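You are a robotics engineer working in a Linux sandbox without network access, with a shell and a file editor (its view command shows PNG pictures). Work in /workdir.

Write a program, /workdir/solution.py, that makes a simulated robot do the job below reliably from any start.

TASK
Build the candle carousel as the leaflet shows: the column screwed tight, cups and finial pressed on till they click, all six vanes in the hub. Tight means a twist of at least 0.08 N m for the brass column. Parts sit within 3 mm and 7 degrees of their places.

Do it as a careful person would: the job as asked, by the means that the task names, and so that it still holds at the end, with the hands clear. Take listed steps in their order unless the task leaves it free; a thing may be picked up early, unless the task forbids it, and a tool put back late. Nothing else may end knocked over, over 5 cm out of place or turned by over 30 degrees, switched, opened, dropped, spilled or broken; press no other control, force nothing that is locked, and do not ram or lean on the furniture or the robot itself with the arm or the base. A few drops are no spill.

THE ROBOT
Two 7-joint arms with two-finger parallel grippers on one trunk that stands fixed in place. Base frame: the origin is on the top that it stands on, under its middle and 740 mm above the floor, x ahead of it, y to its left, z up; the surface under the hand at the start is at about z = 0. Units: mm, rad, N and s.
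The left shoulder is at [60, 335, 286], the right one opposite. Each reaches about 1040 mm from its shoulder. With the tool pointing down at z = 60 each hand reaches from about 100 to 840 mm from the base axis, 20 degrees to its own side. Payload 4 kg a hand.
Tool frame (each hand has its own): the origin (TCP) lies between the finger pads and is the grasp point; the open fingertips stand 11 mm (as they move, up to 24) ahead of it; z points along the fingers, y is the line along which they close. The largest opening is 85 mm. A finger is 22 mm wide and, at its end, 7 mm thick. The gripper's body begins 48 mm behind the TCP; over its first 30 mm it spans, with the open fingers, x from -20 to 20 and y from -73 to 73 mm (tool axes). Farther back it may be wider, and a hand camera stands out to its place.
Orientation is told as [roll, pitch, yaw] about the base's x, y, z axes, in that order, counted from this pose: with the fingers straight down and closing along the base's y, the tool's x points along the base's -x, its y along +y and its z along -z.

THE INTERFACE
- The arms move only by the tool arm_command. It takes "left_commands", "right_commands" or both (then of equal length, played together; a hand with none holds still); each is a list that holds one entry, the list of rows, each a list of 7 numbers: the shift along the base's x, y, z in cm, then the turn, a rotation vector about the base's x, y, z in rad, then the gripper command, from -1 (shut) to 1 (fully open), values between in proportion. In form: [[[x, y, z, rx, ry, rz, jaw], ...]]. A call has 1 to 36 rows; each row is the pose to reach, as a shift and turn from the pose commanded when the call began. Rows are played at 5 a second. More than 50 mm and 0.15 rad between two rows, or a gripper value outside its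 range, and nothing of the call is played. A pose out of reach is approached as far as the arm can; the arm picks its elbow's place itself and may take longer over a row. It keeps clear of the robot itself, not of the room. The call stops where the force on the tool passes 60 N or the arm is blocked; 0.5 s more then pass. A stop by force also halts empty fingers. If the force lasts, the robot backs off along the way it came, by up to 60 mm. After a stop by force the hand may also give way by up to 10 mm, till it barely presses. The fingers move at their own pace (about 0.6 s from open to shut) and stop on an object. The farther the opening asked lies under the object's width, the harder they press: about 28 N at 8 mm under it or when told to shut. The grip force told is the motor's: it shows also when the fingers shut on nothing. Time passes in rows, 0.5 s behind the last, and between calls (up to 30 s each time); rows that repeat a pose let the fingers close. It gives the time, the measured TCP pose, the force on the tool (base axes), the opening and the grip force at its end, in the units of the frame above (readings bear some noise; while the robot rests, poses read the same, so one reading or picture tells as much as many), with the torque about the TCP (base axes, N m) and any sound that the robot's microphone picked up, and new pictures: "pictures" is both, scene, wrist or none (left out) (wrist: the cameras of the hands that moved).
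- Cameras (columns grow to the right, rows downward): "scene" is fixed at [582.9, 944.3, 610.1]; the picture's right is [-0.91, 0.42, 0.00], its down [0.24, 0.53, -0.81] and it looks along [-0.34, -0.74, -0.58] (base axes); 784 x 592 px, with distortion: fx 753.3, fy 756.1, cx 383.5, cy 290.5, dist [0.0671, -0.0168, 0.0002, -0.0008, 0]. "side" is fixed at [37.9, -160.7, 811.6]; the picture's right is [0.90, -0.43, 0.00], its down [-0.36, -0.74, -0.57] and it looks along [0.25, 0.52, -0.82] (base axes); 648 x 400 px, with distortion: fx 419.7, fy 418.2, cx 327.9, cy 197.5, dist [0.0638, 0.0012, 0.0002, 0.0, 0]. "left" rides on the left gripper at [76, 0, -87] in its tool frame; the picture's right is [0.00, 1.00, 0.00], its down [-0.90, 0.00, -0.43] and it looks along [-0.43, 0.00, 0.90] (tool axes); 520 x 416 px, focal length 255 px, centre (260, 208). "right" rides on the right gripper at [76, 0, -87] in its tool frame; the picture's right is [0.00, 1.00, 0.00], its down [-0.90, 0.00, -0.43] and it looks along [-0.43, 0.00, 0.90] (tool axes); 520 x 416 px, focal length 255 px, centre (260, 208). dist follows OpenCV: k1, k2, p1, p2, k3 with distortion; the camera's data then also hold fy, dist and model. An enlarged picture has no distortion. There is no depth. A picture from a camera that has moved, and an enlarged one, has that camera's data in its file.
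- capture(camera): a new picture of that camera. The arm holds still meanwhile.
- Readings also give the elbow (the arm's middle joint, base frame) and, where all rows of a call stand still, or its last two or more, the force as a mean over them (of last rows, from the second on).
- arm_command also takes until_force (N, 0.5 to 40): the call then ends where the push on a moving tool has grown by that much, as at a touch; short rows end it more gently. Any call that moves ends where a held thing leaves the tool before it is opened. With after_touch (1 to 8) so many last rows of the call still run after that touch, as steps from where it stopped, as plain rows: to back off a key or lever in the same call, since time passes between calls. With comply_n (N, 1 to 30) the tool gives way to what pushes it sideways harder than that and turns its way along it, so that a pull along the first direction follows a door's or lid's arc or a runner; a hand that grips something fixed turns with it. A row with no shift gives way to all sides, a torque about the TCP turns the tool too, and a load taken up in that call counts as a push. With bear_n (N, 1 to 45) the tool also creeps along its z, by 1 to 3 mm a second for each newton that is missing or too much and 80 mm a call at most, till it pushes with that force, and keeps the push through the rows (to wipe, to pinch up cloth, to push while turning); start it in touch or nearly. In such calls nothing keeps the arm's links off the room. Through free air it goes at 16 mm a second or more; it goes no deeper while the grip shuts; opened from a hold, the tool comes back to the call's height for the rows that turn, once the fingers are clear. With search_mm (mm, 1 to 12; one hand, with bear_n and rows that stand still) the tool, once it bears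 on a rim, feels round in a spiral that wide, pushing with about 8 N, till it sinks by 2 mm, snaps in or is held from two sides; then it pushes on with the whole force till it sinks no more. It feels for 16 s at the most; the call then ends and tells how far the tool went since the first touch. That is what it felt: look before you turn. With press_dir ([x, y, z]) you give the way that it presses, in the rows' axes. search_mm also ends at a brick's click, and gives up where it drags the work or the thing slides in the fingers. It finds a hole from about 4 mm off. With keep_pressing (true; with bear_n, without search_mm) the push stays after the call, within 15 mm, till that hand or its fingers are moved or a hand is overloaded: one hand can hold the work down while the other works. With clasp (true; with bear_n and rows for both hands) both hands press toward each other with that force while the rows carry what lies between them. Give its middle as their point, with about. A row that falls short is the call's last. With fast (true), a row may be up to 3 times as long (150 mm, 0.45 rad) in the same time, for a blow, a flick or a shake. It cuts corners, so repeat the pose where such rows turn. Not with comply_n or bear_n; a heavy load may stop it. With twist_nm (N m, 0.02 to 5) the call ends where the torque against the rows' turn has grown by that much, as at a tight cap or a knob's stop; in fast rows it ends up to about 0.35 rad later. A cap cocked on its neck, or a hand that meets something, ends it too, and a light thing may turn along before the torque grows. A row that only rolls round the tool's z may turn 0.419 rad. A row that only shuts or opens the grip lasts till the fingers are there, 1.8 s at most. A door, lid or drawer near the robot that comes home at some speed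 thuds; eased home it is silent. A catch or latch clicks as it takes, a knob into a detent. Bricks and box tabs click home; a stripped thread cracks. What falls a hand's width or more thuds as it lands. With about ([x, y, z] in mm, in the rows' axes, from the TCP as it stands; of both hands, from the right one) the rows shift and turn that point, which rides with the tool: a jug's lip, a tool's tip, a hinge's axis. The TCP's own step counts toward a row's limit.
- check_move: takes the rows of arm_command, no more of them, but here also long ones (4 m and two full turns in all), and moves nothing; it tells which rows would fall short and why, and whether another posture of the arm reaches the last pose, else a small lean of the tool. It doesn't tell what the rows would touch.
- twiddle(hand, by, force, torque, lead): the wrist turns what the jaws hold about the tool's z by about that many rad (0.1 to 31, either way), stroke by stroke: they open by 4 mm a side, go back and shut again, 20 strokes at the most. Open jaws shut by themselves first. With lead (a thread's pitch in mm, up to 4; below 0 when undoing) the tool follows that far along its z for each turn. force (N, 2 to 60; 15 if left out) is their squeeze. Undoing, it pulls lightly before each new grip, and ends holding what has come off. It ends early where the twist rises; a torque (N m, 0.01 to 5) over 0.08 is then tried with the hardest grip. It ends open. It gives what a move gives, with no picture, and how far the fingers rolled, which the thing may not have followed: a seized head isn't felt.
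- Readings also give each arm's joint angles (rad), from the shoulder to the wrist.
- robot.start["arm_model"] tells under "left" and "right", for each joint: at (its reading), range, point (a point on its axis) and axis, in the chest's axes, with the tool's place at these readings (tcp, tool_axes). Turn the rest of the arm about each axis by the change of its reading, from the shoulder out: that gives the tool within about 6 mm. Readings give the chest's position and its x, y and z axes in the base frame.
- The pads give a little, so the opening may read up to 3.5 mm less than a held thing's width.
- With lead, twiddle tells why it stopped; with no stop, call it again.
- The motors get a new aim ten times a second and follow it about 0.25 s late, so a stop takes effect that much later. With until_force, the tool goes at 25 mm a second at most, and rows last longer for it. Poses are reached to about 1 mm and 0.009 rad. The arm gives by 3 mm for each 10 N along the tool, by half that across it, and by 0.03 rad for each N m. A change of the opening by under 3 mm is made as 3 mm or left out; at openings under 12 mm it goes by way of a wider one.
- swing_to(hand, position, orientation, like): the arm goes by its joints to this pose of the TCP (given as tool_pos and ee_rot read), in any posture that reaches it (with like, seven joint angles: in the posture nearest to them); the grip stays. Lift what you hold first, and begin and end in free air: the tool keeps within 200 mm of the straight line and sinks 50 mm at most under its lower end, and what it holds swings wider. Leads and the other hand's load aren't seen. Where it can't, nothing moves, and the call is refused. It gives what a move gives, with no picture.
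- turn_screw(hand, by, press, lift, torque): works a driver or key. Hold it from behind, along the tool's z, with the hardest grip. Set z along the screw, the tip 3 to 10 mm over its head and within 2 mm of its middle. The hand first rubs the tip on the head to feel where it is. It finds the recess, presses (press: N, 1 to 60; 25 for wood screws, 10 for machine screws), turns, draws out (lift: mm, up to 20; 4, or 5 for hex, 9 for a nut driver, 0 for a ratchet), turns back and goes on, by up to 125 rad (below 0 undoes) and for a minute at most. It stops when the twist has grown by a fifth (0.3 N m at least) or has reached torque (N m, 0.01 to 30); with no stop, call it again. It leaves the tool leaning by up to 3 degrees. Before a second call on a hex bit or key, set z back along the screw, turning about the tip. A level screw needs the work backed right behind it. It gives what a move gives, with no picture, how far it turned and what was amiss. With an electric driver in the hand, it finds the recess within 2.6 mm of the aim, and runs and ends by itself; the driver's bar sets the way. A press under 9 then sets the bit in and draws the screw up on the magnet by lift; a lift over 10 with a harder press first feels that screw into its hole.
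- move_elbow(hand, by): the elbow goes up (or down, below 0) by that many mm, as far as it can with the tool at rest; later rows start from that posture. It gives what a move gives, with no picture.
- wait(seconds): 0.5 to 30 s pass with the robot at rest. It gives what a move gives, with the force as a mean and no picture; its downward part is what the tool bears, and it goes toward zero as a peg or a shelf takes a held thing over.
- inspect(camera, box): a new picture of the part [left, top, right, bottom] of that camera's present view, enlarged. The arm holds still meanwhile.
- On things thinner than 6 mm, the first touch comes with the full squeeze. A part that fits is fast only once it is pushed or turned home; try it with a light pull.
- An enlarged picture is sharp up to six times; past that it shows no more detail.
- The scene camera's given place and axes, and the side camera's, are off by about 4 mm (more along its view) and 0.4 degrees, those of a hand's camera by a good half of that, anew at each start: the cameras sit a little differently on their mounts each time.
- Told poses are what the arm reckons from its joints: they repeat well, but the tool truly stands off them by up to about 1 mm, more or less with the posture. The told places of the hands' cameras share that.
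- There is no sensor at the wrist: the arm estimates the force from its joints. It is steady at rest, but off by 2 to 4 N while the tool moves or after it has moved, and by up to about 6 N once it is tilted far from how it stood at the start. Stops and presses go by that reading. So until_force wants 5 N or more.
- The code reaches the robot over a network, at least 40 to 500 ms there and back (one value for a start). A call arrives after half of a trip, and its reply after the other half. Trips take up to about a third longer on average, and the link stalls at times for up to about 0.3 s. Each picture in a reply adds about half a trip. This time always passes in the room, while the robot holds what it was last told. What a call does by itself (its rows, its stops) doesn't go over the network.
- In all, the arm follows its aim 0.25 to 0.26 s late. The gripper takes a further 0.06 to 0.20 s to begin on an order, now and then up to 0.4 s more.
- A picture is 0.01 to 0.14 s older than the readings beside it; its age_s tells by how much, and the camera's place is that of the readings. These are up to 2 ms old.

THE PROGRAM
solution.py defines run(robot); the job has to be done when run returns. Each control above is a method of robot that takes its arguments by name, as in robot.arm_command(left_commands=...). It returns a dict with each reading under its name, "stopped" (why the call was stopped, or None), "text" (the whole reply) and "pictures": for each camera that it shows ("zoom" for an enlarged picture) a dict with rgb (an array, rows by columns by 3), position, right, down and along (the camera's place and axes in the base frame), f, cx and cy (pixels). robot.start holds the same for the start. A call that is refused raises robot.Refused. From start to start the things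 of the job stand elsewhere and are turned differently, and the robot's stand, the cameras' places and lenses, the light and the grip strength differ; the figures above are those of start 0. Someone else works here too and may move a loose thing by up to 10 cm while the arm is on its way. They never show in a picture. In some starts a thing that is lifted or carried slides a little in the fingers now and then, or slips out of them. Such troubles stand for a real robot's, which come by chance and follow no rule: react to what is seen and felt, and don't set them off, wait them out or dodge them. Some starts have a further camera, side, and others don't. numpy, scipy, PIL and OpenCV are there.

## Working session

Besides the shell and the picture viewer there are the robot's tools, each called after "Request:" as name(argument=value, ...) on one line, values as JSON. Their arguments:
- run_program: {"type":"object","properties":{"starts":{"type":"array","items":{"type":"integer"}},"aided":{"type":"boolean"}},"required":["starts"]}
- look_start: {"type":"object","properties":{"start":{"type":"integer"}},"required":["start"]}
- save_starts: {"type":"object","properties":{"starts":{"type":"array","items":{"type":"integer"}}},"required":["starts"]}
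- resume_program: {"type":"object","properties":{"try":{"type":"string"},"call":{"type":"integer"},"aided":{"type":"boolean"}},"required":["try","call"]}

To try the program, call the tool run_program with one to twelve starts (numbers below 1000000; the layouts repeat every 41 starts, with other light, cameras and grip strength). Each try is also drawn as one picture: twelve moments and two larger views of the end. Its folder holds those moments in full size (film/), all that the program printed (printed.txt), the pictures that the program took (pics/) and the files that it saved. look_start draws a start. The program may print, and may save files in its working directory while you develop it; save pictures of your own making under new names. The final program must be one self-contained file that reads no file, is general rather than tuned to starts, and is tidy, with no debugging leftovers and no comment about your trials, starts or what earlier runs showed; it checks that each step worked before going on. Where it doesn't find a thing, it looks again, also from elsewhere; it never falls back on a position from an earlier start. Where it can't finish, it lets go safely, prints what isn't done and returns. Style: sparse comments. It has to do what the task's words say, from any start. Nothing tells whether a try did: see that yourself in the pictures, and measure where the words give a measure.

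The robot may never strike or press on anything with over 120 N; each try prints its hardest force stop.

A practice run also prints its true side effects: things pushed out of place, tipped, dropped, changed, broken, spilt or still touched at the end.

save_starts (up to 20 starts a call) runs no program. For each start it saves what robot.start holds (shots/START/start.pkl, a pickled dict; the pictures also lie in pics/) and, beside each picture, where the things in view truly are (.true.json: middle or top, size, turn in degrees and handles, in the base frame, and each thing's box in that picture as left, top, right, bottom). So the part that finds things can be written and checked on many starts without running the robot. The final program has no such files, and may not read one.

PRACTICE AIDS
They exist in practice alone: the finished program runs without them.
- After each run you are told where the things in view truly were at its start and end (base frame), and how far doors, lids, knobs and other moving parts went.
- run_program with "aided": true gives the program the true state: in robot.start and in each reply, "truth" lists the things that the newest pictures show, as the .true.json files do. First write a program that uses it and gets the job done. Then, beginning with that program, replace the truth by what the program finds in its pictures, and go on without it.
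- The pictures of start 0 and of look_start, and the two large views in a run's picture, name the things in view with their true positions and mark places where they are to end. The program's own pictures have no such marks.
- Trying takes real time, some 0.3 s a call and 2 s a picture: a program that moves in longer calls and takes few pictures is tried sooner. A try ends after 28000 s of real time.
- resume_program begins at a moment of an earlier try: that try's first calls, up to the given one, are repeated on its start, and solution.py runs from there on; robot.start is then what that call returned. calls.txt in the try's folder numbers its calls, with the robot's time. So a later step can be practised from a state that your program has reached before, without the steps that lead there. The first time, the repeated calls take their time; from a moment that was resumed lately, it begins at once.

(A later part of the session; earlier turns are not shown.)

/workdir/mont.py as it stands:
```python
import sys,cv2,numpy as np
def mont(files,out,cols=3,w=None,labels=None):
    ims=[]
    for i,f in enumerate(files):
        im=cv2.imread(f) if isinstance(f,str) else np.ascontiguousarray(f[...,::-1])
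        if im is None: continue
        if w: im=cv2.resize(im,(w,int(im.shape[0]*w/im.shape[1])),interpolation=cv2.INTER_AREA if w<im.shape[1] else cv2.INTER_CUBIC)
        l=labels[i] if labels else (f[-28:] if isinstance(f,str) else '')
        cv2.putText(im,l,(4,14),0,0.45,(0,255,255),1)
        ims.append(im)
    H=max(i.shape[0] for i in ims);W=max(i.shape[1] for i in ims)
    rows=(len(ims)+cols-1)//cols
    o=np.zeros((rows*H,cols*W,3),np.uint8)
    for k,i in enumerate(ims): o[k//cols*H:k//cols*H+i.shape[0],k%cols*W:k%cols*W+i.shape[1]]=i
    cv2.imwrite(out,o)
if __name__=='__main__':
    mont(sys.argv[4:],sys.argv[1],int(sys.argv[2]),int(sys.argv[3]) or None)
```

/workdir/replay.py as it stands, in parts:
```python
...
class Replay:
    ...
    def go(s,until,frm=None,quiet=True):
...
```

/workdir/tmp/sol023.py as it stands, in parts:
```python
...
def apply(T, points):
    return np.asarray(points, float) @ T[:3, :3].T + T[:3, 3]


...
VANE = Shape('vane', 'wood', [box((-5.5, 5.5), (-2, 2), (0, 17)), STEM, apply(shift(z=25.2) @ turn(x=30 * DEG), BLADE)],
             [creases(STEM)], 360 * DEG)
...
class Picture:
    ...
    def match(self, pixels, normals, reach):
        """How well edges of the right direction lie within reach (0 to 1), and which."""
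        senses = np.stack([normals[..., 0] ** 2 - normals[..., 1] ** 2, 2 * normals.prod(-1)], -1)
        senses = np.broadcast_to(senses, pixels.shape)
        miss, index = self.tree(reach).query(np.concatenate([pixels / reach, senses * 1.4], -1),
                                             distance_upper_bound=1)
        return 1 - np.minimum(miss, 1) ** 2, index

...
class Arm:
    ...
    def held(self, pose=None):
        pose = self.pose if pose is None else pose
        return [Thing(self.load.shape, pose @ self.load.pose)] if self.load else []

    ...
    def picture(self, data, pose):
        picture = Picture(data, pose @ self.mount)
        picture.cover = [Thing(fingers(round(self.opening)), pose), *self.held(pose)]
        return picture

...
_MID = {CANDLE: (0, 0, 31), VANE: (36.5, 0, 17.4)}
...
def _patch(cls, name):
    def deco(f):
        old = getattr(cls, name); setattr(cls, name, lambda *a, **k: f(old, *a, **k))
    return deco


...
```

```bash
cd /workdir; for s in 52 75 53 71 77 61 69 74 80 59 66; do echo -n "$s: "; grep advance runs/023_start$s/log.txt | tail -1; done; grep -v "check_move\|advance\|heard\|move_elbow\|feel off\|confirm base\|view " runs/023_start69/log.txt | awk -F'[][ ]' '$2>=560' | cut -c1-170 | head -70
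```

```text
52: [565 967s] -- advance cpu 34
75: [564 948s] -- advance cpu 34
53: [590 999s] -- advance cpu 37
71: [627 904s] -- advance cpu 37
77: [656 1033s] -- advance cpu 57
61: [592 1012s] -- advance cpu 34
69: [738 837s] -- advance cpu 73
74: [580 957s] -- advance cpu 35
80: [603 963s] -- advance cpu 36
59: [576 818s] -- advance cpu 36
66: [720 1351s] -- advance cpu 68
[565 683s]   reject cup 0.22 at [382.9 351.1  12. ] err [-2.1  1.1  0. ] tilt 0.0/82 yaw 0/-28.0
[578 694s]   STRAY cup 0.55 bottom 0.1 up [ 1.  -0.3  0.1] at [384.7 348.6  12.7] err [-0.3 -1.4  0.7] tilt 81.9/82 yaw 122/-28.0
[578 694s] RELAY cup  
[583 704s] PICK right cup [390.6 358.9  10.9] tilt 83 lean 15 yaw -119
[587 712s]   confirm cup 0.73 at [384.8 349.6  12.5] err [-0.2 -0.4  0.5] tilt 82.6/82 yaw 125/-28.0
[600 731s]   got 27.3
[600 731s] PUT cup [175.  280.   14.4] tilt 15 drop -0.0 lean 53
[627 770s]   confirm cup 0.86 at [177.8 277.   12. ] err [ 0.8  1.  -0. ] tilt 0.0/0 yaw -0/-137.0
[641 780s] PICK right cup [177.8 277.    0. ] tilt 0 lean 10 yaw -90
[645 789s]   confirm cup 0.87 at [177.1 274.7  12. ] err [ 0.1 -1.3  0. ] tilt 0.0/0 yaw -0/-137.0
[654 801s] stopped arm_command stopped in row 1 (right hand): the held thing left the tool; the commanded pose is now the
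[654 801s] MISHAP the cup slipped out of the fingers
[668 808s] MISHAP the right hand has no clear way
[686 817s] MISHAP the right hand has no clear way
[703 823s] MISHAP the right hand has no clear way
[720 829s] MISHAP the right hand has no clear way
[720 829s] SKIP cup
[729 833s] MISHAP the right hand has no clear way
[738 837s] MISHAP the right hand has no clear way
[747 841s] MISHAP the right hand has no clear way
[756 844s] END
```

```bash
cd /workdir; cat replay.py; cat fake.py | head -120
```

```text
"""offline replay of a recorded try:  R=Replay(run); job=R.go(from_call,until_call)"""
import glob,pickle,json,time,os,sys,io,zlib,contextlib
for _f in sorted(glob.glob('/workdir/src/*.py'))+['/workdir/hook.py']: exec(compile(open(_f).read(),_f,'exec'))
from mont import mont
exec(open('/workdir/dev.py').read().split('linewidth=160)')[1])
_MOST=1e9
class Halt(BaseException): pass
Bench.chance=np.random.default_rng(0);Arm.staying=False;Arm.home=Arm.joints=[1]*7
class Replay:
    offline=1
    class Refused(Exception): pass
    def __init__(s,run):
        s.dir=run if '/' in run else '/workdir/runs/'+run;s.log,s.states=pickle.load(open(s.dir+'/record.pkl','rb'));s.i=0;s.until=1e9
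        s.files={}
        s.start=s.fill(0)
        k=0
        s.picno={}
        for i,(n,kw,r) in enumerate(s.log):
            s.picno[i]=i
    def fill(s,i):
        r=s.log[i][2]
        if isinstance(r,str): raise s.Refused(r)
        pics={}
        for k,v in r['pictures'].items():
            f=s.picfile(i,k)
            pics[k]={**v,'rgb':cv2.imread(f)[...,::-1].copy() if f else np.zeros((416,520,3),np.uint8)}
        return {**r,'pictures':pics}
    def picfile(s,i,k):
        if not s.files:
            fs=sorted(glob.glob(s.dir+'/pics/*.png'),key=lambda f:int(os.path.basename(f).split('_')[0]))
            nums=sorted({int(os.path.basename(f).split('_')[0]) for f in fs})
            idx=[j for j,(n,kw,r) in enumerate(s.log) if not isinstance(r,str) and r['pictures']]
            s.files=dict(zip(idx[::-1],nums[::-1])) if len(idx)!=len(nums) and not s.log[0][2]['pictures'] else dict(zip(idx,nums))
        f=f'{s.dir}/pics/{s.files.get(i,-1):03d}_{k}.png'
        return f if os.path.exists(f) else None
    def __getattr__(s,name):
        def call(**kw):
            s.i+=1
            if s.i>s.until or s.i>=len(s.log): raise Halt
            if s.log[s.i][0]!=name: print('diverged at',s.i,name,s.log[s.i][0]);raise Halt
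            return s.fill(s.i)
        return call
    def state(s,n):
        global _R
        _R=_Rec(s);_R.n=n;s.i=n-min(s.states)
        return _U(_io.BytesIO(zlib.decompress(s.states[n]))).load()
    def go(s,until,frm=None,quiet=True):
        frm=max(k for k in s.states if k<until) if frm is None else frm
        job=s.state(frm);s.until=until-min(s.states)
        if frm==0:
            for a in job.arms: a.lens=s.start['pictures'][a.side]
        with contextlib.redirect_stdout(io.StringIO() if quiet else sys.stdout):
            try: job.build()
            except Halt: pass
        return job
def last_fits(n=1,k=1):
    ims=[]
    for a,kw,(pose,q) in _agree[1:][-n:]:
        pic,t=a[:2];o=a[2] if len(a)>2 else ()
        ims.append(draw(pic,[Thing(t.shape,pose)],o,k))
    return ims
"""kinematic stand-in for the robot, perception by truth: tests planning only"""
exec(open('/workdir/replay.py').read())
_OLD=Replay('017_start0');_s=_OLD.state(404);LEAF=_s.leaflet
if os.path.exists('/workdir/tmp/leaf0.npy'): LEAF=Thing(EASEL,np.load('/workdir/tmp/leaf0.npy'))
def rests(shape):
    D={VANE:[(-.193,.981,0),(-.193,-.981,0),(0,-.731,.682)],CUP:[(0,0,-1),(0,0,1),(.992,0,-.128)],
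       HUB:[(0,0,-1),(1,0,0),(.46,0,.887)],FINIAL:[(0,0,-1),(.935,0,.355)],COLUMN:[(0,0,-1),(.998,0,.066)],CANDLE:[(0,0,-1),(1,0,0)],BASE:[(0,0,-1)]}[shape]
    return [unit(np.array(d,float)) for d in D]
def lay(shape,down,xy,yaw):
    t=Thing(shape,turn(z=yaw)@turn(*between(down+1e-6,-UP)));t.pose=shift(*np.array(xy)-t.middle[:2],-t.bottom())@t.pose;return t
def fall(t):
    d=-t.pose[2,:3];R=rests(t.shape)
    if t.shape is not VANE: R=[np.r_[unit(d[:2]+1e-6)*r[0],r[2]] for r in R]
    r=max(R,key=lambda r:r@d)
    if t.shape is HUB and d[2]<-.45: r=R[0]
    t=nudge(t,[0,0,0,*between(t.pose[:3,:3]@r,-UP)]);return nudge(t,[0,0,-t.bottom(),0,0,0])
class Fake:
    class Refused(Exception): pass
    def __init__(s,n):
        s.start=pickle.load(open(f'/workdir/shots/{n}/start.pkl','rb'));s.world=start_truth(n);s.calls=0
        s.st={k:v for k,v in s.start.items() if k!='pictures'};s.st.update(pictures={},stopped=None,heard='snap',text='');s.width=0
    def poses(s,side,rows):
        a=getattr(s.job,side);return a,[shift(*np.array(r[:3])*10+a.pose[:3,3])@turn(*r[3:6])@frame(axes=a.pose[:3,:3]) for r in rows]
    def put(s,a,p):
        s.st[a.side+'_tool_pos']=p[:3,3].tolist();s.st[a.side+'_ee_rot']=Rotation.from_matrix((p@FINGERS_DOWN)[:3,:3]).as_euler('xyz').tolist()
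        s.st[a.side+'_elbow']=(a.shoulder+a.wrist(p)-FOREARM*a.forearm(p)).tolist()
    def arm_command(s,**k):
        side='left' if 'left_commands' in k else 'right';rows=k[side+'_commands'][0];assert 0<len(rows)<=36
        R=np.array([[0]*7]+rows);assert norm(np.diff(R[:,:3],axis=0),axis=1).max()<5.01
        assert max((Rotation.from_rotvec(R[1:,3:6])*Rotation.from_rotvec(R[:-1,3:6]).inv()).magnitude())<.1501
        a,P=s.poses(side,rows);s.put(a,P[-1]);op=(rows[-1][6]+1)*42.5;s.st[side+'_opening']=op or s.width;s.st['clock']+=len(rows)/5+.7
        return dict(s.st)
    def check_move(s,**k):
        side='left' if 'left_commands' in k else 'right';rows=k[side+'_commands'][0];assert len(rows)<=36,len(rows);a,P=s.poses(side,rows)
        return {'text':'every row is in reach' if all(a.reaches(p,175*DEG) for p in P) else 'short'}
    def swing_to(s,hand,position,orientation,like): s.put(getattr(s.job,hand),PARKING[hand]);return dict(s.st)
    def move_elbow(s,**k): return dict(s.st)
    def twiddle(s,**k): return {**s.st,'stopped':'twist'}
def _take_in(s,arm,pic,shapes):
    w=_R.r.world
    for t in list(w):
        if t.shape in shapes:
            w.remove(t)
            if t.shape is BASE: s.base.move_to(t.pose);t=s.base
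            if t.shape in RACKED and t.pose[2,3]>2 and tilt(t.pose)<.1:
                s.racks+=[rack(o.pose[:3,3],t.pose[:3,3]) for o in s.loose if o.shape is t.shape and apart(o.pose,t.pose)<70]
            s.loose.append(t)
Bench.take_in=_take_in;Bench.find_strays=lambda *a:0;Bench.confirm=lambda *a,**k:True;Job.measure_load=lambda *a:0;Arm.calibrate=lambda s:0
Arm.look=lambda s,*a:s.picture(s.lens,s.pose);find_leaflet=lambda *a:LEAF;fill=lambda *a:1
agreement=lambda *a:1;refine=lambda p,t,*a,**k:t;measure=lambda p,t,*a:(t.pose,1)
@_patch(Handler,'seize')
def _(old,s,arm,part,w): _R.r.width=w;old(s,arm,part,w)
@_patch(Handler,'set_down')
def _(old,s,*a):
    t=old(s,*a);_R.r.width=0
    if t.shape is not BASE: _R.r.world.append(fall(t))
    return t
@_patch(Job,'shove')
def _(old,s,part):
    ok=old(s,part)
    if ok: _R.r.world.append(Thing(part.shape,shift(*s.hint-part.middle)@part.pose));_LOG.append('PUT x shove x x x x x x x')
    return ok
@_patch(Job,'verify')
def _(old,s,*a): _R.r.width=0;old(s,*a)
def begin(n):
    global _R
    _LOG.clear();F=Fake(n);_R=_Rec(F);F.job=Job(_R);return F,F.job
```

```bash
cd /workdir; cat t_log.py; python t_log.py 023_start69 640 690 | cut -c1-260; grep -n "check_move" runs/023_start69/log.txt | awk -F'[][ ]' '$2>=654' | head -12 | cut -c1-220
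```

```text
import pickle,sys,numpy as np
np.set_printoptions(precision=1,suppress=True,linewidth=200)
log,st=pickle.load(open(f'/workdir/runs/{sys.argv[1]}/record.pkl','rb'));off=min(st)
a,b=int(sys.argv[2]),int(sys.argv[3]);want=sys.argv[4:] 
for i in range(a,b+1):
    n,kw,r=log[i-off]
    if n=='check_move': continue
    if isinstance(r,str): print(i,n,r);continue
    side=kw.get('hand') or kw.get('camera') or ('left' if 'left_commands' in kw else 'right')
    o={k:v for k,v in kw.items() if 'commands' not in k and k not in('hand','camera','box')}
    s=f'{i} {n[:7]} {side[0]} '
    if side+'_commands' in kw: s+=f"{len(kw[side+'_commands'][0])}r "
    if side+'_tool_pos' in r: s+=f"{np.array(r[side+'_tool_pos'])} {np.degrees(r[side+'_ee_rot']).round()} F{np.array(r[side+'_ft_force'])} op {r[side+'_opening']} {o or ''} {(r['stopped'] or '')[:60]}"
    if r.get('pictures'): s+=' '.join(f"{t['name'][-6:]}{t['centre']}y{t['yaw']:.0f}t{t.get('tilt')}" for t in r.get('truth') or [] if any(w in t['name'] for w in want))
    print(s)
643 arm_com r 1r [ 189.5 -109.7  359.5] [ -0.  -0. -90.] F[ 0.3  1.5 -0.1] op 43.9  
644 arm_com r 14r [177.7 270.1  63.6] [  0.  10. -90.] F[ 0.   0.2 -0.1] op 43.9  
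645 inspect r 
646 arm_com r 2r [177.2 267.2  64.4] [  0.  10. -90.] F[-0.5  0.3  0.5] op 43.9  
647 arm_com r 2r [176.6 268.   63.9] [ -0.  10. -90.] F[0.3 0.5 1.1] op 43.9  
648 arm_com r 2r [177.  267.7  63.6] [  0.  10. -89.] F[ 0.7  0.  -0.1] op 43.9  
649 arm_com r 9r [177.1 272.6  33.2] [  0.  10. -90.] F[0.7 0.8 2.3] op 43.9 {'until_force': 10} 
650 arm_com r 2r [177.1 272.7  33.5] [  0.  10. -90.] F[0.7 0.7 2.3] op 43.9  
651 arm_com r 1r [177.2 272.8  33.6] [  0.  10. -90.] F[0.9 0.4 0.2] op 26.8  
652 arm_com r 4r [176.9 273.6  53.8] [  0.  10. -90.] F[-0.8 -1.4 -1.4] op 17.2  
654 arm_com r 9r [177.8 273.   53.5] [  0.  10. -90.] F[-1.4 -0.9 -0.2] op 0.0  stopped in row 1 (right hand): the held thing left the tool;
668 arm_com r 11r [174.7 249.4 157.9] [  0.  10. -90.] F[ 0.4  0.3 -1. ] op 0.0  
677 move_el r [174.8 249.6 157.6] [  0.  10. -90.] F[-0.3 -0.4  0.2] op 0.0 {'by': 200} 
686 arm_com r 9r [174.7 249.6 157.5] [  0.  10. -90.] F[-0.4 -0.4  0.3] op 0.0  
398:[655 801s] check_move right hand would fall short: row 2, 3, 4, 5, 6, 8, 9, 10 (row 2: the arm would meet the other arm; short by 40.0 mm and 0.0 rad; no clear posture reac
399:[656 801s] check_move right hand would fall short: row 2, 3, 4, 5, 6, 8, 9, 10 (row 2: the arm would meet the other arm; short by 40.0 mm and 0.0 rad; no clear posture reac
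400:[657 801s] check_move right hand would fall short: row 2, 3, 4, 5, 6, 7, 8, 9, 10 (row 2: the arm would meet the other arm; short by 40.0 mm and 0.0 rad; no clear posture r
401:[658 801s] check_move right hand would fall short: row 10 (row 10: the arm would meet the other arm; short by 8.0 mm and 0.0 rad; no clear posture reaches the last pose fro
402:[659 801s] check_move right hand would fall short: row 2, 3, 4, 5, 6, 7, 8, 9, 10 (row 2: the arm would meet the other arm; short by 40.0 mm and 0.0 rad; no clear posture r
403:[660 801s] check_move right hand would fall short: row 1, 2, 3, 4, 5, 6, 7, 8, 9, 11 (row 1: the arm would meet the other arm; short by 19.0 mm and 0.0 rad; no clear postur
404:[661 801s] check_move right hand would fall short: row 8, 9, 10, 11 (row 8: the arm would meet the other arm; short by 11.0 mm and 0.14 rad; no clear posture reaches the la
405:[662 801s] check_move right hand would fall short: row 2, 3, 4, 5, 6, 7, 8, 9, 10, 11 (row 2: the arm would meet the other arm; short by 40.0 mm and 0.0 rad; no clear postu
406:[663 801s] check_move right hand would fall short: row 1, 2, 3, 4, 5, 6, 7, 8, 9 (row 1: the arm would meet the other arm; short by 19.0 mm and 0.0 rad; another posture of 
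407:[664 801s] check_move right hand would fall short: row 1, 2, 3, 4, 5, 6, 7, 8, 9 (row 1: the arm would meet the other arm; short by 19.0 mm and 0.0 rad; another posture of 
408:[665 801s] check_move right hand would fall short: row 1, 2, 3, 4, 5, 6, 7, 8, 9 (row 1: the arm would meet the other arm; short by 19.0 mm and 0.0 rad; another posture of 
409:[666 801s] check_move right hand would fall short: row 1, 2, 3, 4, 5, 6, 7, 8, 9 (row 1: the arm would meet the other arm; short by 19.0 mm and 0.0 rad; another posture of 
```

```bash
cd /workdir; cat > /tmp/j.py <<'E'
import pickle,sys,numpy as np
np.set_printoptions(precision=2,suppress=True,linewidth=200)
log,st=pickle.load(open(f'/workdir/runs/{sys.argv[1]}/record.pkl','rb'))
last={}
for i,(n,kw,r) in enumerate(log):
    if isinstance(r,str) or 'left_joint angles' not in r: continue
    for side in ('left','right'):
        j=np.array(r[side+'_joint angles'])
        if int(sys.argv[2])<=i<=int(sys.argv[3]) and (side not in last or abs(j-last[side]).max()>.45):
            print(i,n[:8],side[0],j,np.round(r[side+'_tool_pos']),'el',np.round(r[side+'_elbow']));last[side]=j
E
python /tmp/j.py 023_start69 0 700 | cut -c1-170
```

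```text
0 start l [-0.52  0.3   0.25  1.42 -0.07  1.43 -2.37] [394. 609. 333.] el [166. 397. 688.]
0 start r [ 0.92  0.49  0.03  1.34 -0.02  1.31  2.26] [371.  63. 268.] el [ 184. -176.  658.]
3 arm_comm r [ 1.12 -0.14  0.08  1.82  0.01  1.46  0.53] [ 190. -110.  360.] el [  40. -384.  703.]
4 arm_comm l [-0.62  0.2   0.17  1.53 -0.03  1.41 -1.57] [350. 600. 340.] el [126. 383. 698.]
25 arm_comm l [-0.46 -0.01  0.02  1.79  0.    1.36 -0.3 ] [330. 469. 330.] el [ 56. 334. 707.]
29 arm_comm l [-0.61  0.2   0.18  1.52 -0.04  1.42 -1.57] [350. 600. 340.] el [127. 383. 698.]
31 arm_comm r [ 1.33  0.37  0.01  1.49 -0.    1.29 -0.54] [170. 110. 280.] el [ 101. -183.  678.]
42 arm_comm r [ 1.07 -0.14  0.03  1.81  0.    1.46  0.54] [ 190. -111.  360.] el [  36. -385.  702.]
47 arm_comm l [-0.31  0.41 -0.37  1.83  0.18  0.93 -0.14] [466. 344. 178.] el [215. 387. 673.]
58 arm_comm l [-0.21  0.08 -0.52  2.33  0.06  0.74 -0.09] [287. 262. 164.] el [ 89. 343. 705.]
70 arm_comm l [-0.75  0.21  0.01  1.52 -0.    1.42 -1.61] [350. 600. 340.] el [120. 393. 698.]
73 arm_comm r [ 1.14  0.29 -0.03  2.25 -0.21  0.08 -1.56] [231.  87. 162.] el [ 115. -225.  690.]
75 arm_comm r [ 0.89  0.64 -0.43  2.27 -0.48 -0.48 -1.96] [244. 154.  96.] el [ 222. -140.  624.]
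82 arm_comm l [-0.24 -0.01 -0.5   2.25 -0.    0.91  0.01] [288. 267. 203.] el [ 50. 334. 707.]
90 twiddle l [-0.68  1.12 -1.89  2.38  1.04  1.45  3.06] [288. 269. 131.] el [345. 576. 474.]
91 twiddle l [-0.77  0.52 -1.38  2.39  0.76  0.81  1.22] [288. 269. 130.] el [199. 478. 654.]
96 move_elb l [-1.18  0.2  -1.59  2.25  0.27  0.91  1.81] [288. 269. 200.] el [ 79. 407. 699.]
98 arm_comm l [-2.4  -0.19 -1.65  1.89 -0.2   1.24  0.25] [327. 474. 286.] el [115. 262. 698.]
99 arm_comm l [-3.03 -0.66 -1.47  1.49 -0.66  1.7  -0.87] [350. 600. 340.] el [320. 290. 614.]
102 arm_comm r [ 1.11  0.35 -0.07  2.24 -0.25 -0.02 -1.73] [237. 110. 154.] el [ 128. -204.  682.]
104 arm_comm r [ 0.97 -0.13 -0.05  1.81 -0.01  1.47  0.55] [ 190. -109.  360.] el [  33. -379.  703.]
108 arm_comm l [-1.96 -0.01 -2.13  2.25 -0.02  0.9   0.45] [288. 267. 199.] el [ 50. 314. 706.]
119 arm_comm l [-2.04 -0.36 -2.05  2.28 -0.48  0.74  0.25] [321. 248. 135.] el [117. 186. 678.]
121 arm_comm l [-2.39 -0.26 -2.5   2.3  -0.26  0.64  0.  ] [320. 248. 130.] el [131. 241. 691.]
130 arm_comm l [-2.89 -0.73 -2.36  1.94 -0.58  0.91  0.68] [408. 410.  63.] el [332. 244. 595.]
141 arm_comm l [-2.35 -0.61 -2.34  2.   -0.49  0.93  0.56] [376. 234.  98.] el [221. 143. 627.]
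142 move_elb l [-2.69 -0.5  -2.84  2.01 -0.17  0.83  0.22] [376. 234.  98.] el [237. 225. 653.]
158 arm_comm l [-2.63 -0.46 -2.77  2.2  -0.32  0.53  2.98] [374. 234.  79.] el [218. 221. 661.]
170 arm_comm l [-2.85 -0.96 -2.04  1.76 -0.81  1.16  1.09] [449. 465.  64.] el [389. 215. 521.]
182 arm_comm l [-2.64 -0.71 -2.01  2.2  -0.89  0.96  0.2 ] [359. 368.  81.] el [297. 185. 602.]
187 arm_comm l [-2.25 -0.73 -1.15  2.02 -0.66  1.49 -1.08] [327. 399. 255.] el [231. 101. 595.]
188 move_elb l [-2.01 -0.19 -1.52  2.02 -0.21  1.14 -1.77] [327. 399. 255.] el [ 86. 249. 698.]
197 move_elb l [-2.64 -0.23 -2.39  1.83 -0.17  1.15 -2.05] [414. 349. 254.] el [140. 268. 695.]
207 arm_comm l [-3.06 -1.11 -2.06  1.32 -0.86  1.41  0.66] [542. 520.  64.] el [437. 284. 468.]
216 arm_comm l [-2.33 -0.84 -1.55  2.41 -1.06  1.24 -0.17] [306. 305.  98.] el [271.  91. 560.]
233 arm_comm l [-2.36 -0.5  -2.15  2.43 -0.81  0.58  1.68] [306. 301.  79.] el [195. 175. 653.]
234 move_elb l [-2.81 -0.35 -2.75  2.44 -0.36  0.39  1.17] [306. 301.  79.] el [194. 265. 680.]
261 arm_comm l [-3.06 -1.23 -2.07  1.6  -1.02  1.86  0.23] [422. 356.  53.] el [456. 283. 422.]
284 arm_comm l [-3.04 -0.71 -1.41  1.49 -0.71  1.74 -0.82] [350. 600. 340.] el [335. 290. 602.]
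352 arm_comm l [-2.89 -0.58 -2.14  2.   -0.63  0.9   1.65] [403. 469. 129.] el [283. 257. 636.]
353 arm_comm l [-2.95 -0.67 -2.43  2.08 -0.71  0.66  2.57] [420. 424.  55.] el [315. 264. 614.]
360 arm_comm l [-2.69 -0.35 -2.13  1.81 -0.33  1.16  2.25] [420. 424. 242.] el [189. 251. 679.]
362 arm_comm l [-2.52 -0.79 -1.36  1.83 -0.77  1.53 -0.07] [396. 444. 252.] el [300. 145. 578.]
363 arm_comm l [-2.59 -0.95 -1.19  1.84 -0.87  1.71 -0.9 ] [388. 452. 255.] el [350. 142. 527.]
364 move_elb l [-2.83 -0.24 -2.24  1.84 -0.21  1.15 -1.7 ] [388. 452. 255.] el [156. 282. 693.]
534 arm_comm l [-2.42 -0.65 -2.26  1.97 -0.02  0.7  -1.82] [446. 406. 130.] el [246. 147. 617.]
535 move_elb l [-2.88 -0.51 -2.93  1.98  0.55  0.78 -2.37] [446. 406. 131.] el [253. 259. 653.]
536 arm_comm l [-2.38 -0.89 -2.6   2.01  0.52  0.68 -2.38] [420. 377.  53.] el [286.  90. 548.]
548 arm_comm l [-2.95 -0.66 -2.84  2.02  0.11  0.63 -1.41] [411. 387.  47.] el [310. 263. 618.]
549 arm_comm l [-3.06 -0.94 -2.35  1.79 -0.77  1.33 -0.04] [398. 373.  43.] el [401. 286. 529.]
551 arm_comm l [-3.06 -1.25 -2.05  1.66 -0.99  1.83  0.34] [394. 365.  41.] el [459. 283. 412.]
562 arm_comm l [-2.34 -0.95 -1.06  1.98 -0.8   1.72 -0.95] [352. 382. 255.] el [296.  76. 524.]
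563 move_elb l [-2.2  -0.19 -1.78  1.97 -0.2   1.14 -1.86] [353. 382. 255.] el [ 99. 254. 698.]
572 move_elb l [-2.42 -0.21 -2.32  1.86 -0.17  1.15 -2.19] [402. 295. 255.] el [120. 256. 696.]
580 arm_comm l [-3.07 -0.46 -1.78  1.49 -0.45  1.55 -1.08] [350. 600. 340.] el [252. 302. 660.]
586 arm_comm r [ 1.13  1.05  0.    0.96  0.02  0.87 -0.08] [372. 327.  63.] el [219.  -2. 496.]
602 arm_comm r [ 1.03  0.69 -0.07  1.49 -0.53  0.66 -0.64] [268. 278. 162.] el [ 204. -103.  610.]
604 arm_comm r [ 0.59  1.11 -0.68  1.79 -1.49  0.27 -0.43] [180. 273.  48.] el [ 375. -128.  478.]
605 move_elb r [ 0.87  0.98 -0.22  1.8  -1.67  0.63 -0.45] [180. 273.  48.] el [289. -68. 523.]
618 arm_comm r [ 0.85  0.43 -0.12  1.85 -1.04  0.77 -0.89] [193. 196. 246.] el [ 180. -201.  668.]
619 arm_comm r [ 0.84  0.09 -0.13  1.85 -0.39  1.05 -0.34] [192.  43. 303.] el [  90. -305.  705.]
620 arm_comm r [ 0.85 -0.13 -0.15  1.81 -0.02  1.47  0.57] [ 189. -110.  360.] el [  28. -375.  703.]
623 arm_comm l [-1.89  0.39 -2.46  2.24  0.25  1.22 -0.16] [218. 276. 262.] el [ -4. 471. 677.]
629 arm_comm l [-2.96 -0.36 -1.82  1.59 -0.34  1.47 -0.95] [338. 572. 333.] el [209. 289. 678.]
644 arm_comm r [ 1.26  0.85 -0.17  1.41  0.15  0.72  0.1 ] [178. 270.  64.] el [161. -30. 564.]
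668 arm_comm r [ 0.92  0.84 -0.86  1.38  0.7   1.05 -0.29] [175. 249. 158.] el [256. -88. 569.]
677 move_elb r [ 1.28  0.68 -0.14  1.39  0.07  0.9   0.15] [175. 250. 158.] el [142. -78. 613.]
```

```bash
cd /workdir; cat > /tmp/j2.py <<'E'
import pickle,sys,glob,numpy as np
np.set_printoptions(precision=2,suppress=True,linewidth=200)
for d in sorted(glob.glob('/workdir/runs/02[123]_start*')):
    try: log,st=pickle.load(open(d+'/record.pkl','rb'))
    except Exception as e: print(d,'none');continue
    J={s:np.array([r[s+'_joint angles'] for n,kw,r in log if not isinstance(r,str) and 'left_joint angles' in r]) for s in('left','right')}
    sw=[(i,kw['hand'][0],'REF' if isinstance(r,str) else np.array(r[kw['hand']+'_joint angles'])[[0,2,4]]) for i,(n,kw,r) in enumerate(log) if n=='swing_to']
    off=min(st)
    at=[]
    for k in st:
        r=next(log[i][2] for i in range(k-off,-1,-1) if not isinstance(log[i][2],str) and 'left_joint angles' in log[i][2])
        at.append([r['left_joint angles'][0]+.6,r['left_joint angles'][2]-.17,r['right_joint angles'][0]-1.1,r['right_joint angles'][2]])
    at=np.array(at)
    print(d[-11:],'L j1',J['left'][:,0].min(),J['left'][:,0].max(),'j3',J['left'][:,2].min(),J['left'][:,2].max(),'R j1',J['right'][:,0].min(),J['right'][:,0].max(),'j3',J['right'][:,2].min(),J['right'][:,2].max(),'n>1.3',(abs(at)>1.3).sum(0),len(at),len(sw),sw[:2])
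E
python /tmp/j2.py | cut -c1-230; ls runs/023_start78 | head; grep advance runs/023_start78/log.txt | awk 'NR%6==0' | tail -12
```

```text
021_start15 L j1 -1.559 1.656 j3 -1.895 1.096 R j1 0.6 1.785 j3 -0.445 0.508 n>1.3 [1 0 0 0] 36 1 [(941, 'r', array([ 0.95, -0.06, -0.01]))]
021_start22 L j1 -1.641 2.841 j3 -1.674 2.686 R j1 0.407 2.058 j3 -0.499 0.663 n>1.3 [3 1 0 0] 41 5 [(439, 'l', array([-0.48,  0.34, -0.07])), (487, 'l', array([-0.47,  0.36, -0.07]))]
/021_start4 L j1 -1.056 1.244 j3 -1.787 0.838 R j1 0.429 1.953 j3 -0.661 0.756 n>1.3 [2 0 0 0] 32 0 []
/021_start9 L j1 -3.051 0.466 j3 -2.93 0.86 R j1 0.449 1.93 j3 -0.604 0.684 n>1.3 [10 11  0  0] 27 0 []
022_start22 L j1 -1.286 1.023 j3 -1.676 0.756 R j1 0.806 2.142 j3 -0.379 0.763 n>1.3 [3 0 0 0] 34 0 []
022_start27 L j1 -3.061 0.414 j3 -3.042 0.672 R j1 0.527 1.864 j3 -0.51 0.62 n>1.3 [14 15  0  0] 30 0 []
/022_start4 L j1 -3.054 2.951 j3 -2.88 2.813 R j1 0.469 2.089 j3 -0.473 0.77 n>1.3 [5 2 0 0] 33 1 [(1003, 'l', array([-0.37,  0.48, -0.1 ]))]
/022_start9 L j1 -3.06 1.279 j3 -2.517 1.555 R j1 0.77 1.798 j3 -0.641 0.75 n>1.3 [3 2 0 0] 51 4 [(855, 'r', array([1.18, 0.13, 0.01])), (895, 'r', array([1.12, 0.07, 0.01]))]
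023_start52 L j1 -1.637 0.735 j3 -1.791 0.616 R j1 0.754 1.939 j3 -0.552 0.539 n>1.3 [0 0 0 0] 22 0 []
023_start53 L j1 -3.068 0.033 j3 -2.964 0.175 R j1 0.806 1.943 j3 -1.065 0.49 n>1.3 [19 19  0  0] 21 0 []
023_start59 L j1 -3.067 0.18 j3 -2.889 0.476 R j1 0.808 1.894 j3 -0.374 0.525 n>1.3 [10 11  0  0] 21 0 []
023_start61 L j1 -3.061 -0.164 j3 -3.039 0.323 R j1 0.845 1.911 j3 -0.393 0.501 n>1.3 [11 11  0  0] 23 0 []
023_start66 L j1 -3.061 0.967 j3 -2.815 1.63 R j1 0.895 1.758 j3 -0.414 0.634 n>1.3 [11 11  0  0] 27 1 [(675, 'r', array([1.05, 0.01, 0.01]))]
023_start69 L j1 -3.067 -0.162 j3 -2.927 0.258 R j1 0.588 1.333 j3 -0.862 0.077 n>1.3 [16 16  0  0] 18 0 []
023_start71 L j1 -3.065 0.0 j3 -3.009 0.351 R j1 0.819 1.918 j3 -0.49 0.515 n>1.3 [11 12  0  0] 22 0 []
023_start74 L j1 -3.065 0.049 j3 -2.815 0.408 R j1 0.75 1.955 j3 -0.457 0.545 n>1.3 [10 13  0  0] 22 0 []
023_start75 L j1 -1.091 0.548 j3 -1.826 0.778 R j1 0.791 1.918 j3 -0.408 0.81 n>1.3 [0 0 0 0] 21 0 []
023_start77 L j1 -3.058 0.534 j3 -2.738 0.923 R j1 0.525 1.852 j3 -0.545 0.66 n>1.3 [5 5 0 0] 24 0 []
/workdir/runs/023_start78 none
023_start80 L j1 -1.333 1.11 j3 -1.766 1.168 R j1 0.801 1.894 j3 -0.436 0.644 n>1.3 [1 0 0 0] 23 0 []
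calls.txt
film
film.png
pics
printed.txt
solution.pygrep: runs/023_start78/log.txt: No such file or directory
```

```bash
cd /workdir; grep -v "check_move\|advance\|heard\|move_elbow\|feel off\|confirm base\|view " runs/023_start66/log.txt | awk -F'[][ ]' '$2>=380' | cut -c1-150 | head -75
```

```text
[389 772s] PICK right vane [ 63.9 240.6   8. ] tilt 2 lean 22 yaw -45
[393 778s]   confirm vane 0.73 at [ 90.1 214.2  24.1] err [ 0.1 -0.8  0.1] tilt 2.0/2 yaw -45/-45.0
[406 801s] stopped arm_command stopped in row 9 (right hand): the held thing left the tool; the commanded pose is now the
[406 801s] MISHAP the vane slipped out of the fingers
[425 823s]   STRAY vane 0.57 bottom 0.4 up [ 0.   0.7 -0.7] at [174.8 242.7  12.9] err [ 0.8 -0.3  1.9] tilt 132.0/133 yaw -83/-82.0
[427 823s] PICK right vane [ 24.6 201.8   8. ] tilt 2 lean 2 yaw -45
[432 844s]   confirm vane 0.76 at [ 50.8 175.4  24.1] err [-0.2 -0.6  0.1] tilt 2.0/2 yaw -45/-45.0
[443 863s]   load vane 0.27 moved [0.5 0.9 0. ] at [359.5 196.2 202.2] err [-0.5  1.2 25.2] tilt 0.6/28 yaw -85/-84.0 op 3.9
[443 863s]   confirm hub 0.60 at [322.4 248.1 157. ] err [0.4 0.1 0. ] tilt 1.1/0 yaw -84/155.0
[450 876s] stopped arm_command stopped in row 6 (right hand): the force on the tool changed by as much as was asked; the 
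[452 879s] MISHAP the vane did not go in
[456 882s]   load vane 0.44 moved [-0.9  0.1  0. ] at [359.1 194.2 204.2] err [ 1.1  0.2 25.2] tilt 0.7/27 yaw -84/-84.0 op 3.9
[456 882s]   confirm hub 0.66 at [322.4 247.8 157. ] err [ 0.4 -0.2  0. ] tilt 2.1/2 yaw -85/153.0
[463 896s] stopped arm_command stopped in row 6 (right hand): the force on the tool changed by as much as was asked; the 
[469 905s] stopped arm_command stopped in row 6 (right hand): the force on the tool changed by as much as was asked; the 
[475 914s] stopped arm_command stopped in row 6 (right hand): the force on the tool changed by as much as was asked; the 
[479 920s] stopped arm_command stopped in row 8 (right hand): the force on the tool changed by as much as was asked; the 
[484 928s] stopped arm_command stopped in row 6 (right hand): the force on the tool changed by as much as was asked; the 
[488 935s] stopped arm_command stopped in row 7 (right hand): the force on the tool changed by as much as was asked; the 
[491 940s] stopped arm_command stopped in row 7 (right hand): the force on the tool changed by as much as was asked; the 
[493 943s] MISHAP the vane did not go in
[497 946s]   load vane 0.49 moved [ 0.  0. -0.] at [358.7 194.9 203.6] err [ 0.7 -0.1 25.6] tilt 2.0/28 yaw -85/-84.0 op 3.9
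[497 946s]   confirm hub 0.64 at [321.6 248.5 157. ] err [ 0.6 -0.5  0. ] tilt 2.2/1 yaw -87/150.0
[499 951s] stopped arm_command stopped in row 6 (right hand): the force on the tool changed by as much as was asked; the 
[500 953s] MISHAP the vane did not go in
[500 953s] PUT_ASIDE 
[501 953s] PUT vane [210.  350.   17.4] tilt 0 drop -0.0 lean 0
[504 963s] stopped arm_command stopped in row 11 (right hand): the force on the tool changed by as much as was asked; the
[526 994s]   STRAY vane 0.55 bottom 0.8 up [ 0.2 -1.   0. ] at [206.7 336.7  10.9] err [-0.3  0.7  0.9] tilt 90.0/90 yaw -177/-177.0
[531 1012s] PICK right vane [-14.6 163.1   8. ] tilt 2 lean 2 yaw -45
[535 1018s]   confirm vane 0.79 at [ 12.2 136.2  24.1] err [ 0.2 -0.8  0.1] tilt 2.0/2 yaw -45/-45.0
[550 1042s]   load vane 0.38 moved [-0.1  1.2 -0.1] at [356.8 194.5 205. ] err [ 0.8 -0.5 -1. ] tilt 2.0/3 yaw -87/-87.0 op 3.9
[550 1042s]   confirm hub 0.62 at [321.7 249.4 157. ] err [0.7 0.4 0. ] tilt 2.9/1 yaw -88/150.0
[557 1056s]   confirm vane 0.65 at [323.4 195.9 165.3] err [0.4 1.9 5.3] tilt 2.8/3 yaw -88/-88.0
[559 1056s] PICK right vane [179.9 123.1   8. ] tilt 2 lean 2 yaw 135
[565 1068s]   confirm vane 0.77 at [206.1  97.2  24.1] err [ 0.1 -0.8  0.1] tilt 2.0/2 yaw -45/-45.0
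[580 1093s]   load vane 0.64 moved [-0.  -0.1 -0. ] at [287.9 304.2 201.5] err [0.9 0.2 0.5] tilt 2.7/3 yaw 92/92.0 op 3.9
[580 1093s]   confirm hub 0.62 at [321.7 248.9 157. ] err [ 0.7 -0.1  0. ] tilt 0.6/1 yaw -88/152.0
[590 1116s]   confirm vane 0.65 at [320.1 304.5 164.7] err [ 0.1 -0.5  3.7] tilt 0.9/3 yaw 92/92.0
[592 1116s] PICK right vane [140.6  84.3   8. ] tilt 2 lean 2 yaw -45
[598 1126s]   confirm vane 0.80 at [167.4  58.4  24.1] err [ 0.4 -0.6  0.1] tilt 2.0/2 yaw -45/-45.0
[613 1149s]   load vane 0.40 moved [-0.2  0.1 -0.1] at [385.6 251.1 203.7] err [ 0.6 -0.9 -1.3] tilt 0.6/1 yaw -28/-28.0 op 3.9
[613 1149s]   confirm hub 0.61 at [321.2 249.7 157. ] err [0.2 0.7 0. ] tilt 2.1/0 yaw -88/152.0
[620 1164s]   confirm vane 0.53 at [369.2 223.1 165.7] err [-1.8  0.1  6.7] tilt 2.3/5 yaw -29/-28.0
[622 1164s] PICK right vane [101.5  45.5   8. ] tilt 2 lean 2 yaw 135
[628 1177s]   confirm vane 0.83 at [128.4  19.3  24.1] err [ 0.4 -0.7  0.1] tilt 2.0/2 yaw -45/-45.0
[643 1202s]   load vane 0.53 moved [-0.1  0.   0. ] at [288.4 304.7 202.5] err [ 0.4 -0.3 -0.5] tilt 2.2/2 yaw 151/151.0 op 3.9
[643 1202s]   confirm hub 0.59 at [322.  248.8 157. ] err [-0.  -0.2  0. ] tilt 2.7/3 yaw -89/152.0
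[653 1221s]   confirm vane 0.70 at [273.4 277.3 164.3] err [-0.6  0.3  2.3] tilt 2.6/2 yaw 150/150.0
[653 1221s] RESCUE vane
[654 1221s] PICK right vane [182.5 281.1  23.3] tilt 133 lean 0 yaw -173
[659 1233s] MISHAP the right hand fell short
[659 1233s] RESCUE vane
[660 1233s] PICK right vane [182.5 281.1  23.3] tilt 133 lean 0 yaw -173
[664 1238s]   confirm vane 0.74 at [171.6 239.8  11.4] err [-0.4 -1.2  0.4] tilt 133.2/133 yaw -81/-80.0
[673 1253s]   got 10.8
[673 1253s] HAND_OVER   
[675 1265s]   swing_to right [35.9, -382.1, 703.1]
[694 1307s]   MEET 0.22 [293.5 268.8 232.3] slants 65 64 shifted [0. 0. 0.] at [262.7 282.3 232.7] err [0.7 0.3 0.7] tilt 71.6/71 yaw 112/112.0
[706 1329s]   load vane 0.40 moved [-0.  -0.3  0. ] at [352.7 303.4 202.6] err [ 0.7 -0.6  0.6] tilt 2.5/2 yaw 31/31.0 op 3.9
[706 1329s]   confirm hub 0.40 at [321.6 249.2 157. ] err [ 0.6 -0.8  0. ] tilt 0.8/1 yaw -65/114.0
[708 1335s] stopped arm_command stopped in row 6 (left hand): the force on the tool changed by as much as was asked; the c
[709 1336s] MISHAP the vane did not go in
[713 1339s] MISHAP the vane lies askew in the fingers
[717 1344s]   load vane 0.36 moved [-1.  -0.6 -0. ] at [327.9 314.5 204. ] err [ 0.9  0.5 -0. ] tilt 0.7/1 yaw 56/55.0 op 3.9
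[717 1344s]   confirm hub 0.50 at [321.1 249.8 157. ] err [ 0.1 -0.2  0. ] tilt 0.8/3 yaw -69/114.0
[719 1349s] stopped arm_command stopped in row 5 (left hand): the force on the tool changed by as much as was asked; the c
[720 1351s] MISHAP the vane did not go in
[720 1351s] PUT_ASIDE 
[721 1351s] PUT vane [420.  420.   30.8] tilt 20 drop 0.0 lean 0
[723 1355s] stopped arm_command stopped in row 9 (left hand): the force on the tool passed its limit at 65 N (the readings
[723 1355s] MISHAP the left arm was stopped: stopped in row 9 (left hand): the force on the tool passed its limit at 65 N (the readings are from after
[723 1355s] END
```

```bash
cd /workdir; python t_log.py 023_start66 653 706 hub | cut -c1-200; python t_log.py 023_start66 720 723 hub | cut -c1-200
```

```text
653 inspect r an hub[322.0, 249.0, 157.0]y150t1
656 arm_com r 2r [291.9 238.9 248.7] [ -0.   3. -28.] F[-0.2  1.9 -0.9] op 12.9  
657 arm_com r 1r [291.6 239.2 248.2] [ -0.   3. -29.] F[ 0.4  1.7 -1. ] op 22.8  
658 arm_com r 24r [185.8 283.9  80.8] [  -1.    2. -173.] F[ 2.1 -3.5 17.4] op 22.8  
659 arm_com r 2r [180.8 285.4  78.2] [  -1.    2. -173.] F[ 2.1 -1.9 26.8] op 22.8  
662 arm_com r 8r [174.3 272.6  46.2] [   2.   -4. -172.] F[-0.4 -0.4  0.6] op 22.8  
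663 arm_com r 2r [178.7 281.   69.1] [   0.    0. -173.] F[-0.6 -1.7  0.2] op 22.8  
664 inspect r an hub[321.0, 250.0, 157.0]y114t1
665 arm_com r 2r [176.2 277.4  68.1] [   0.    0. -170.] F[-0.7  0.5  0.5] op 22.8  
666 arm_com r 2r [175.1 277.2  68.1] [   0.    1. -171.] F[-0.4 -1.1 -1.1] op 22.8  
667 arm_com r 9r [175.8 277.2  38.2] [   0.    0. -170.] F[0.6 0.6 0.6] op 22.8 {'until_force': 10} 
668 arm_com r 2r [175.3 278.   38.3] [   0.    1. -171.] F[-1.3  0.5  0.6] op 22.8  
669 arm_com r 2r [175.5 278.1  38.4] [   0.    0. -171.] F[-0.2 -0.3  0.7] op 22.8  
670 arm_com r 2r [175.5 276.9  38.6] [   0.    0. -170.] F[-0.1  0.3  1.3] op 22.8  
671 arm_com r 2r [175.3 277.1  37.4] [   0.    1. -170.] F[0.4 0.5 1.1] op 22.8  
672 arm_com r 1r [175.5 277.8  37.7] [   0.    1. -170.] F[-0.2 -0.1  0.9] op 10.8  
673 arm_com r 4r [175.2 277.8  57.5] [   0.    1. -170.] F[ 0.4 -0.3  0.2] op 10.8  
674 arm_com r 16r [160.6 198.4 379.9] [   0.    1. -170.] F[ 0.9 -0.6 -1.1] op 10.8  
675 swing_t r [ 189.4 -110.2  360.2] [  0.  -0. -90.] F[-0.6 -1.3 -1.6] op 10.8 {'position': [190.0, -110.0, 360.0], 'orientation': [0.0, -2.220446049250313e-16, -1.5707963267948963], 'like': [1.061, 
678 arm_com r 11r [219.9  65.7 289.7] [ 31.  -8. -43.] F[-1.   1.3  0.1] op 10.8  
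679 arm_com r 5r [233.9 144.7 258. ] [ 41. -26. -29.] F[0.2 2.  0.3] op 10.8  
680 arm_com r 7r [249.4 239.2 220.4] [ 43. -54. -16.] F[1.3 1.5 0. ] op 10.8  
683 arm_com l 1r [349.8 600.4 340.6] [ -0.   0. -45.] F[-0.7 -0.6 -1.6] op 18.3  
684 arm_com l 32r [333.  302.2 254.1] [ 61. -20. 134.] F[-1.   0.9  0.6] op 18.3  
685 arm_com l 2r [331.9 293.4 250.3] [ 65. -16. 131.] F[-0.5  0.6  0.8] op 18.3  
686 move_el l [331.9 293.4 250.4] [ 65. -16. 131.] F[-1.  -0.5 -1.7] op 18.3 {'by': 200} 
687 inspect r an hub[321.0, 250.0, 157.0]y114t1
688 inspect l an hub[321.0, 250.0, 157.0]y114t1
689 arm_com l 2r [331.1 293.3 253.4] [ 63. -15. 131.] F[-1.3 -0.1 -0.1] op 18.3  
690 arm_com l 14r [293.4 268.8 232.4] [ 63. -15. 131.] F[ 0.7  0.4 -0.7] op 18.3 {'until_force': 10} 
691 arm_com l 2r [293.1 269.  231.2] [ 64. -15. 131.] F[-0.2  1.1 -0.6] op 18.3  
692 arm_com l 2r [294.4 267.8 232.3] [ 64. -15. 131.] F[-0.2  1.3 -1.1] op 18.3  
693 arm_com l 2r [293.2 268.8 231.2] [ 63. -15. 131.] F[ 0.4 -0.9 -0.4] op 18.3  
694 arm_com l 2r [293.5 268.8 232.3] [ 63. -15. 131.] F[-0.1 -0.7  0. ] op 18.3  
695 arm_com l 1r [293.5 268.9 232. ] [ 63. -15. 131.] F[ 0.2  0.2 -0.3] op 3.9  
696 arm_com r 1r [249.4 238.8 220.8] [ 43. -54. -16.] F[1.1 1.4 0.5] op 20.1  
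697 arm_com r 4r [226.8 224.5 233.1] [ 43. -54. -16.] F[-0.6 -0.6  1.8] op 19.5  
699 arm_com r 7r [215.8 117.6 274.4] [ 39. -22. -32.] F[-0.2  2.3  0.3] op 19.5  
700 arm_com r 7r [203.7  12.6 313.4] [ 23.  -1. -55.] F[-1.6  0.7  0.4] op 19.5  
701 arm_com r 9r [ 189.2 -110.7  360.2] [  0.   0. -90.] F[0.  0.5 0. ] op 19.5  
703 arm_com l 24r [334.7 291.8 228.5] [ 2. 21. 32.] F[ 0.8 -0.1 -1.8] op 3.9  
704 move_el l [334.5 291.9 228.3] [ 2. 21. 32.] F[-1.2 -0.1  0. ] op 3.9 {'by': 200} 
705 inspect l an hub[321.0, 250.0, 157.0]y114t1
706 inspect l an hub[321.0, 250.0, 157.0]y114t1
720 arm_com l 3r [340.1 275.8 229. ] [-0. 19. 51.] F[-2.6 -0.6 -1.2] op 3.9  
723 arm_com l 13r [396.7 347.2 164.7] [ 2.  8. 74.] F[ 1.9  0.3 -1.2] op 3.9  stopped in row 9 (left hand): the force on the tool passed i
```

```bash
cd /workdir; cp -r src src_v23; cat > t_load.py <<'E'
exec(open('/workdir/replay.py').read())
import re,copy
CASES=[]
@_patch(Job,'measure_load')
def _(old,s,arm,picture):
    if arm.load.shape is VANE:
        c=[t for t in _R.truth if 'vane' in t['name']];m=apply(arm.held()[0].pose,_MID[VANE]);t=min(c,key=lambda t:norm(m-t['centre']))
        CASES.append(dict(run=_R.r.dir,n=_R.n,pic=(picture.rgb.astype(np.uint8),picture.eye,picture.axes,picture.focal,picture.centre),pose=arm.pose,load=arm.load.pose.copy(),op=arm.opening,truth=t))
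    raise Halt
for d in sorted(glob.glob('/workdir/runs/023_start*')):
    if not os.path.exists(d+'/record.pkl'): continue
    R=Replay(d)
    for l in open(d+'/log.txt'):
        m=re.match(r'\[(\d+) .*(load vane|vane lies askew)',l)
        if m:
            try: R.go(int(m[1]))
            except Exception as e: print(d,m[1],repr(e))
    print(d[-2:],len(CASES),flush=True)
pickle.dump(CASES,open('tmp/loads.pkl','wb'))
E
time timeout 550 python t_load.py
```

```text
52 6
53 12
59 18
61 25
66 35
69 35
71 41
74 48
75 54
77 61
80 69
real	2m40.981s
user	2m37.879s
sys	0m0.915s
```

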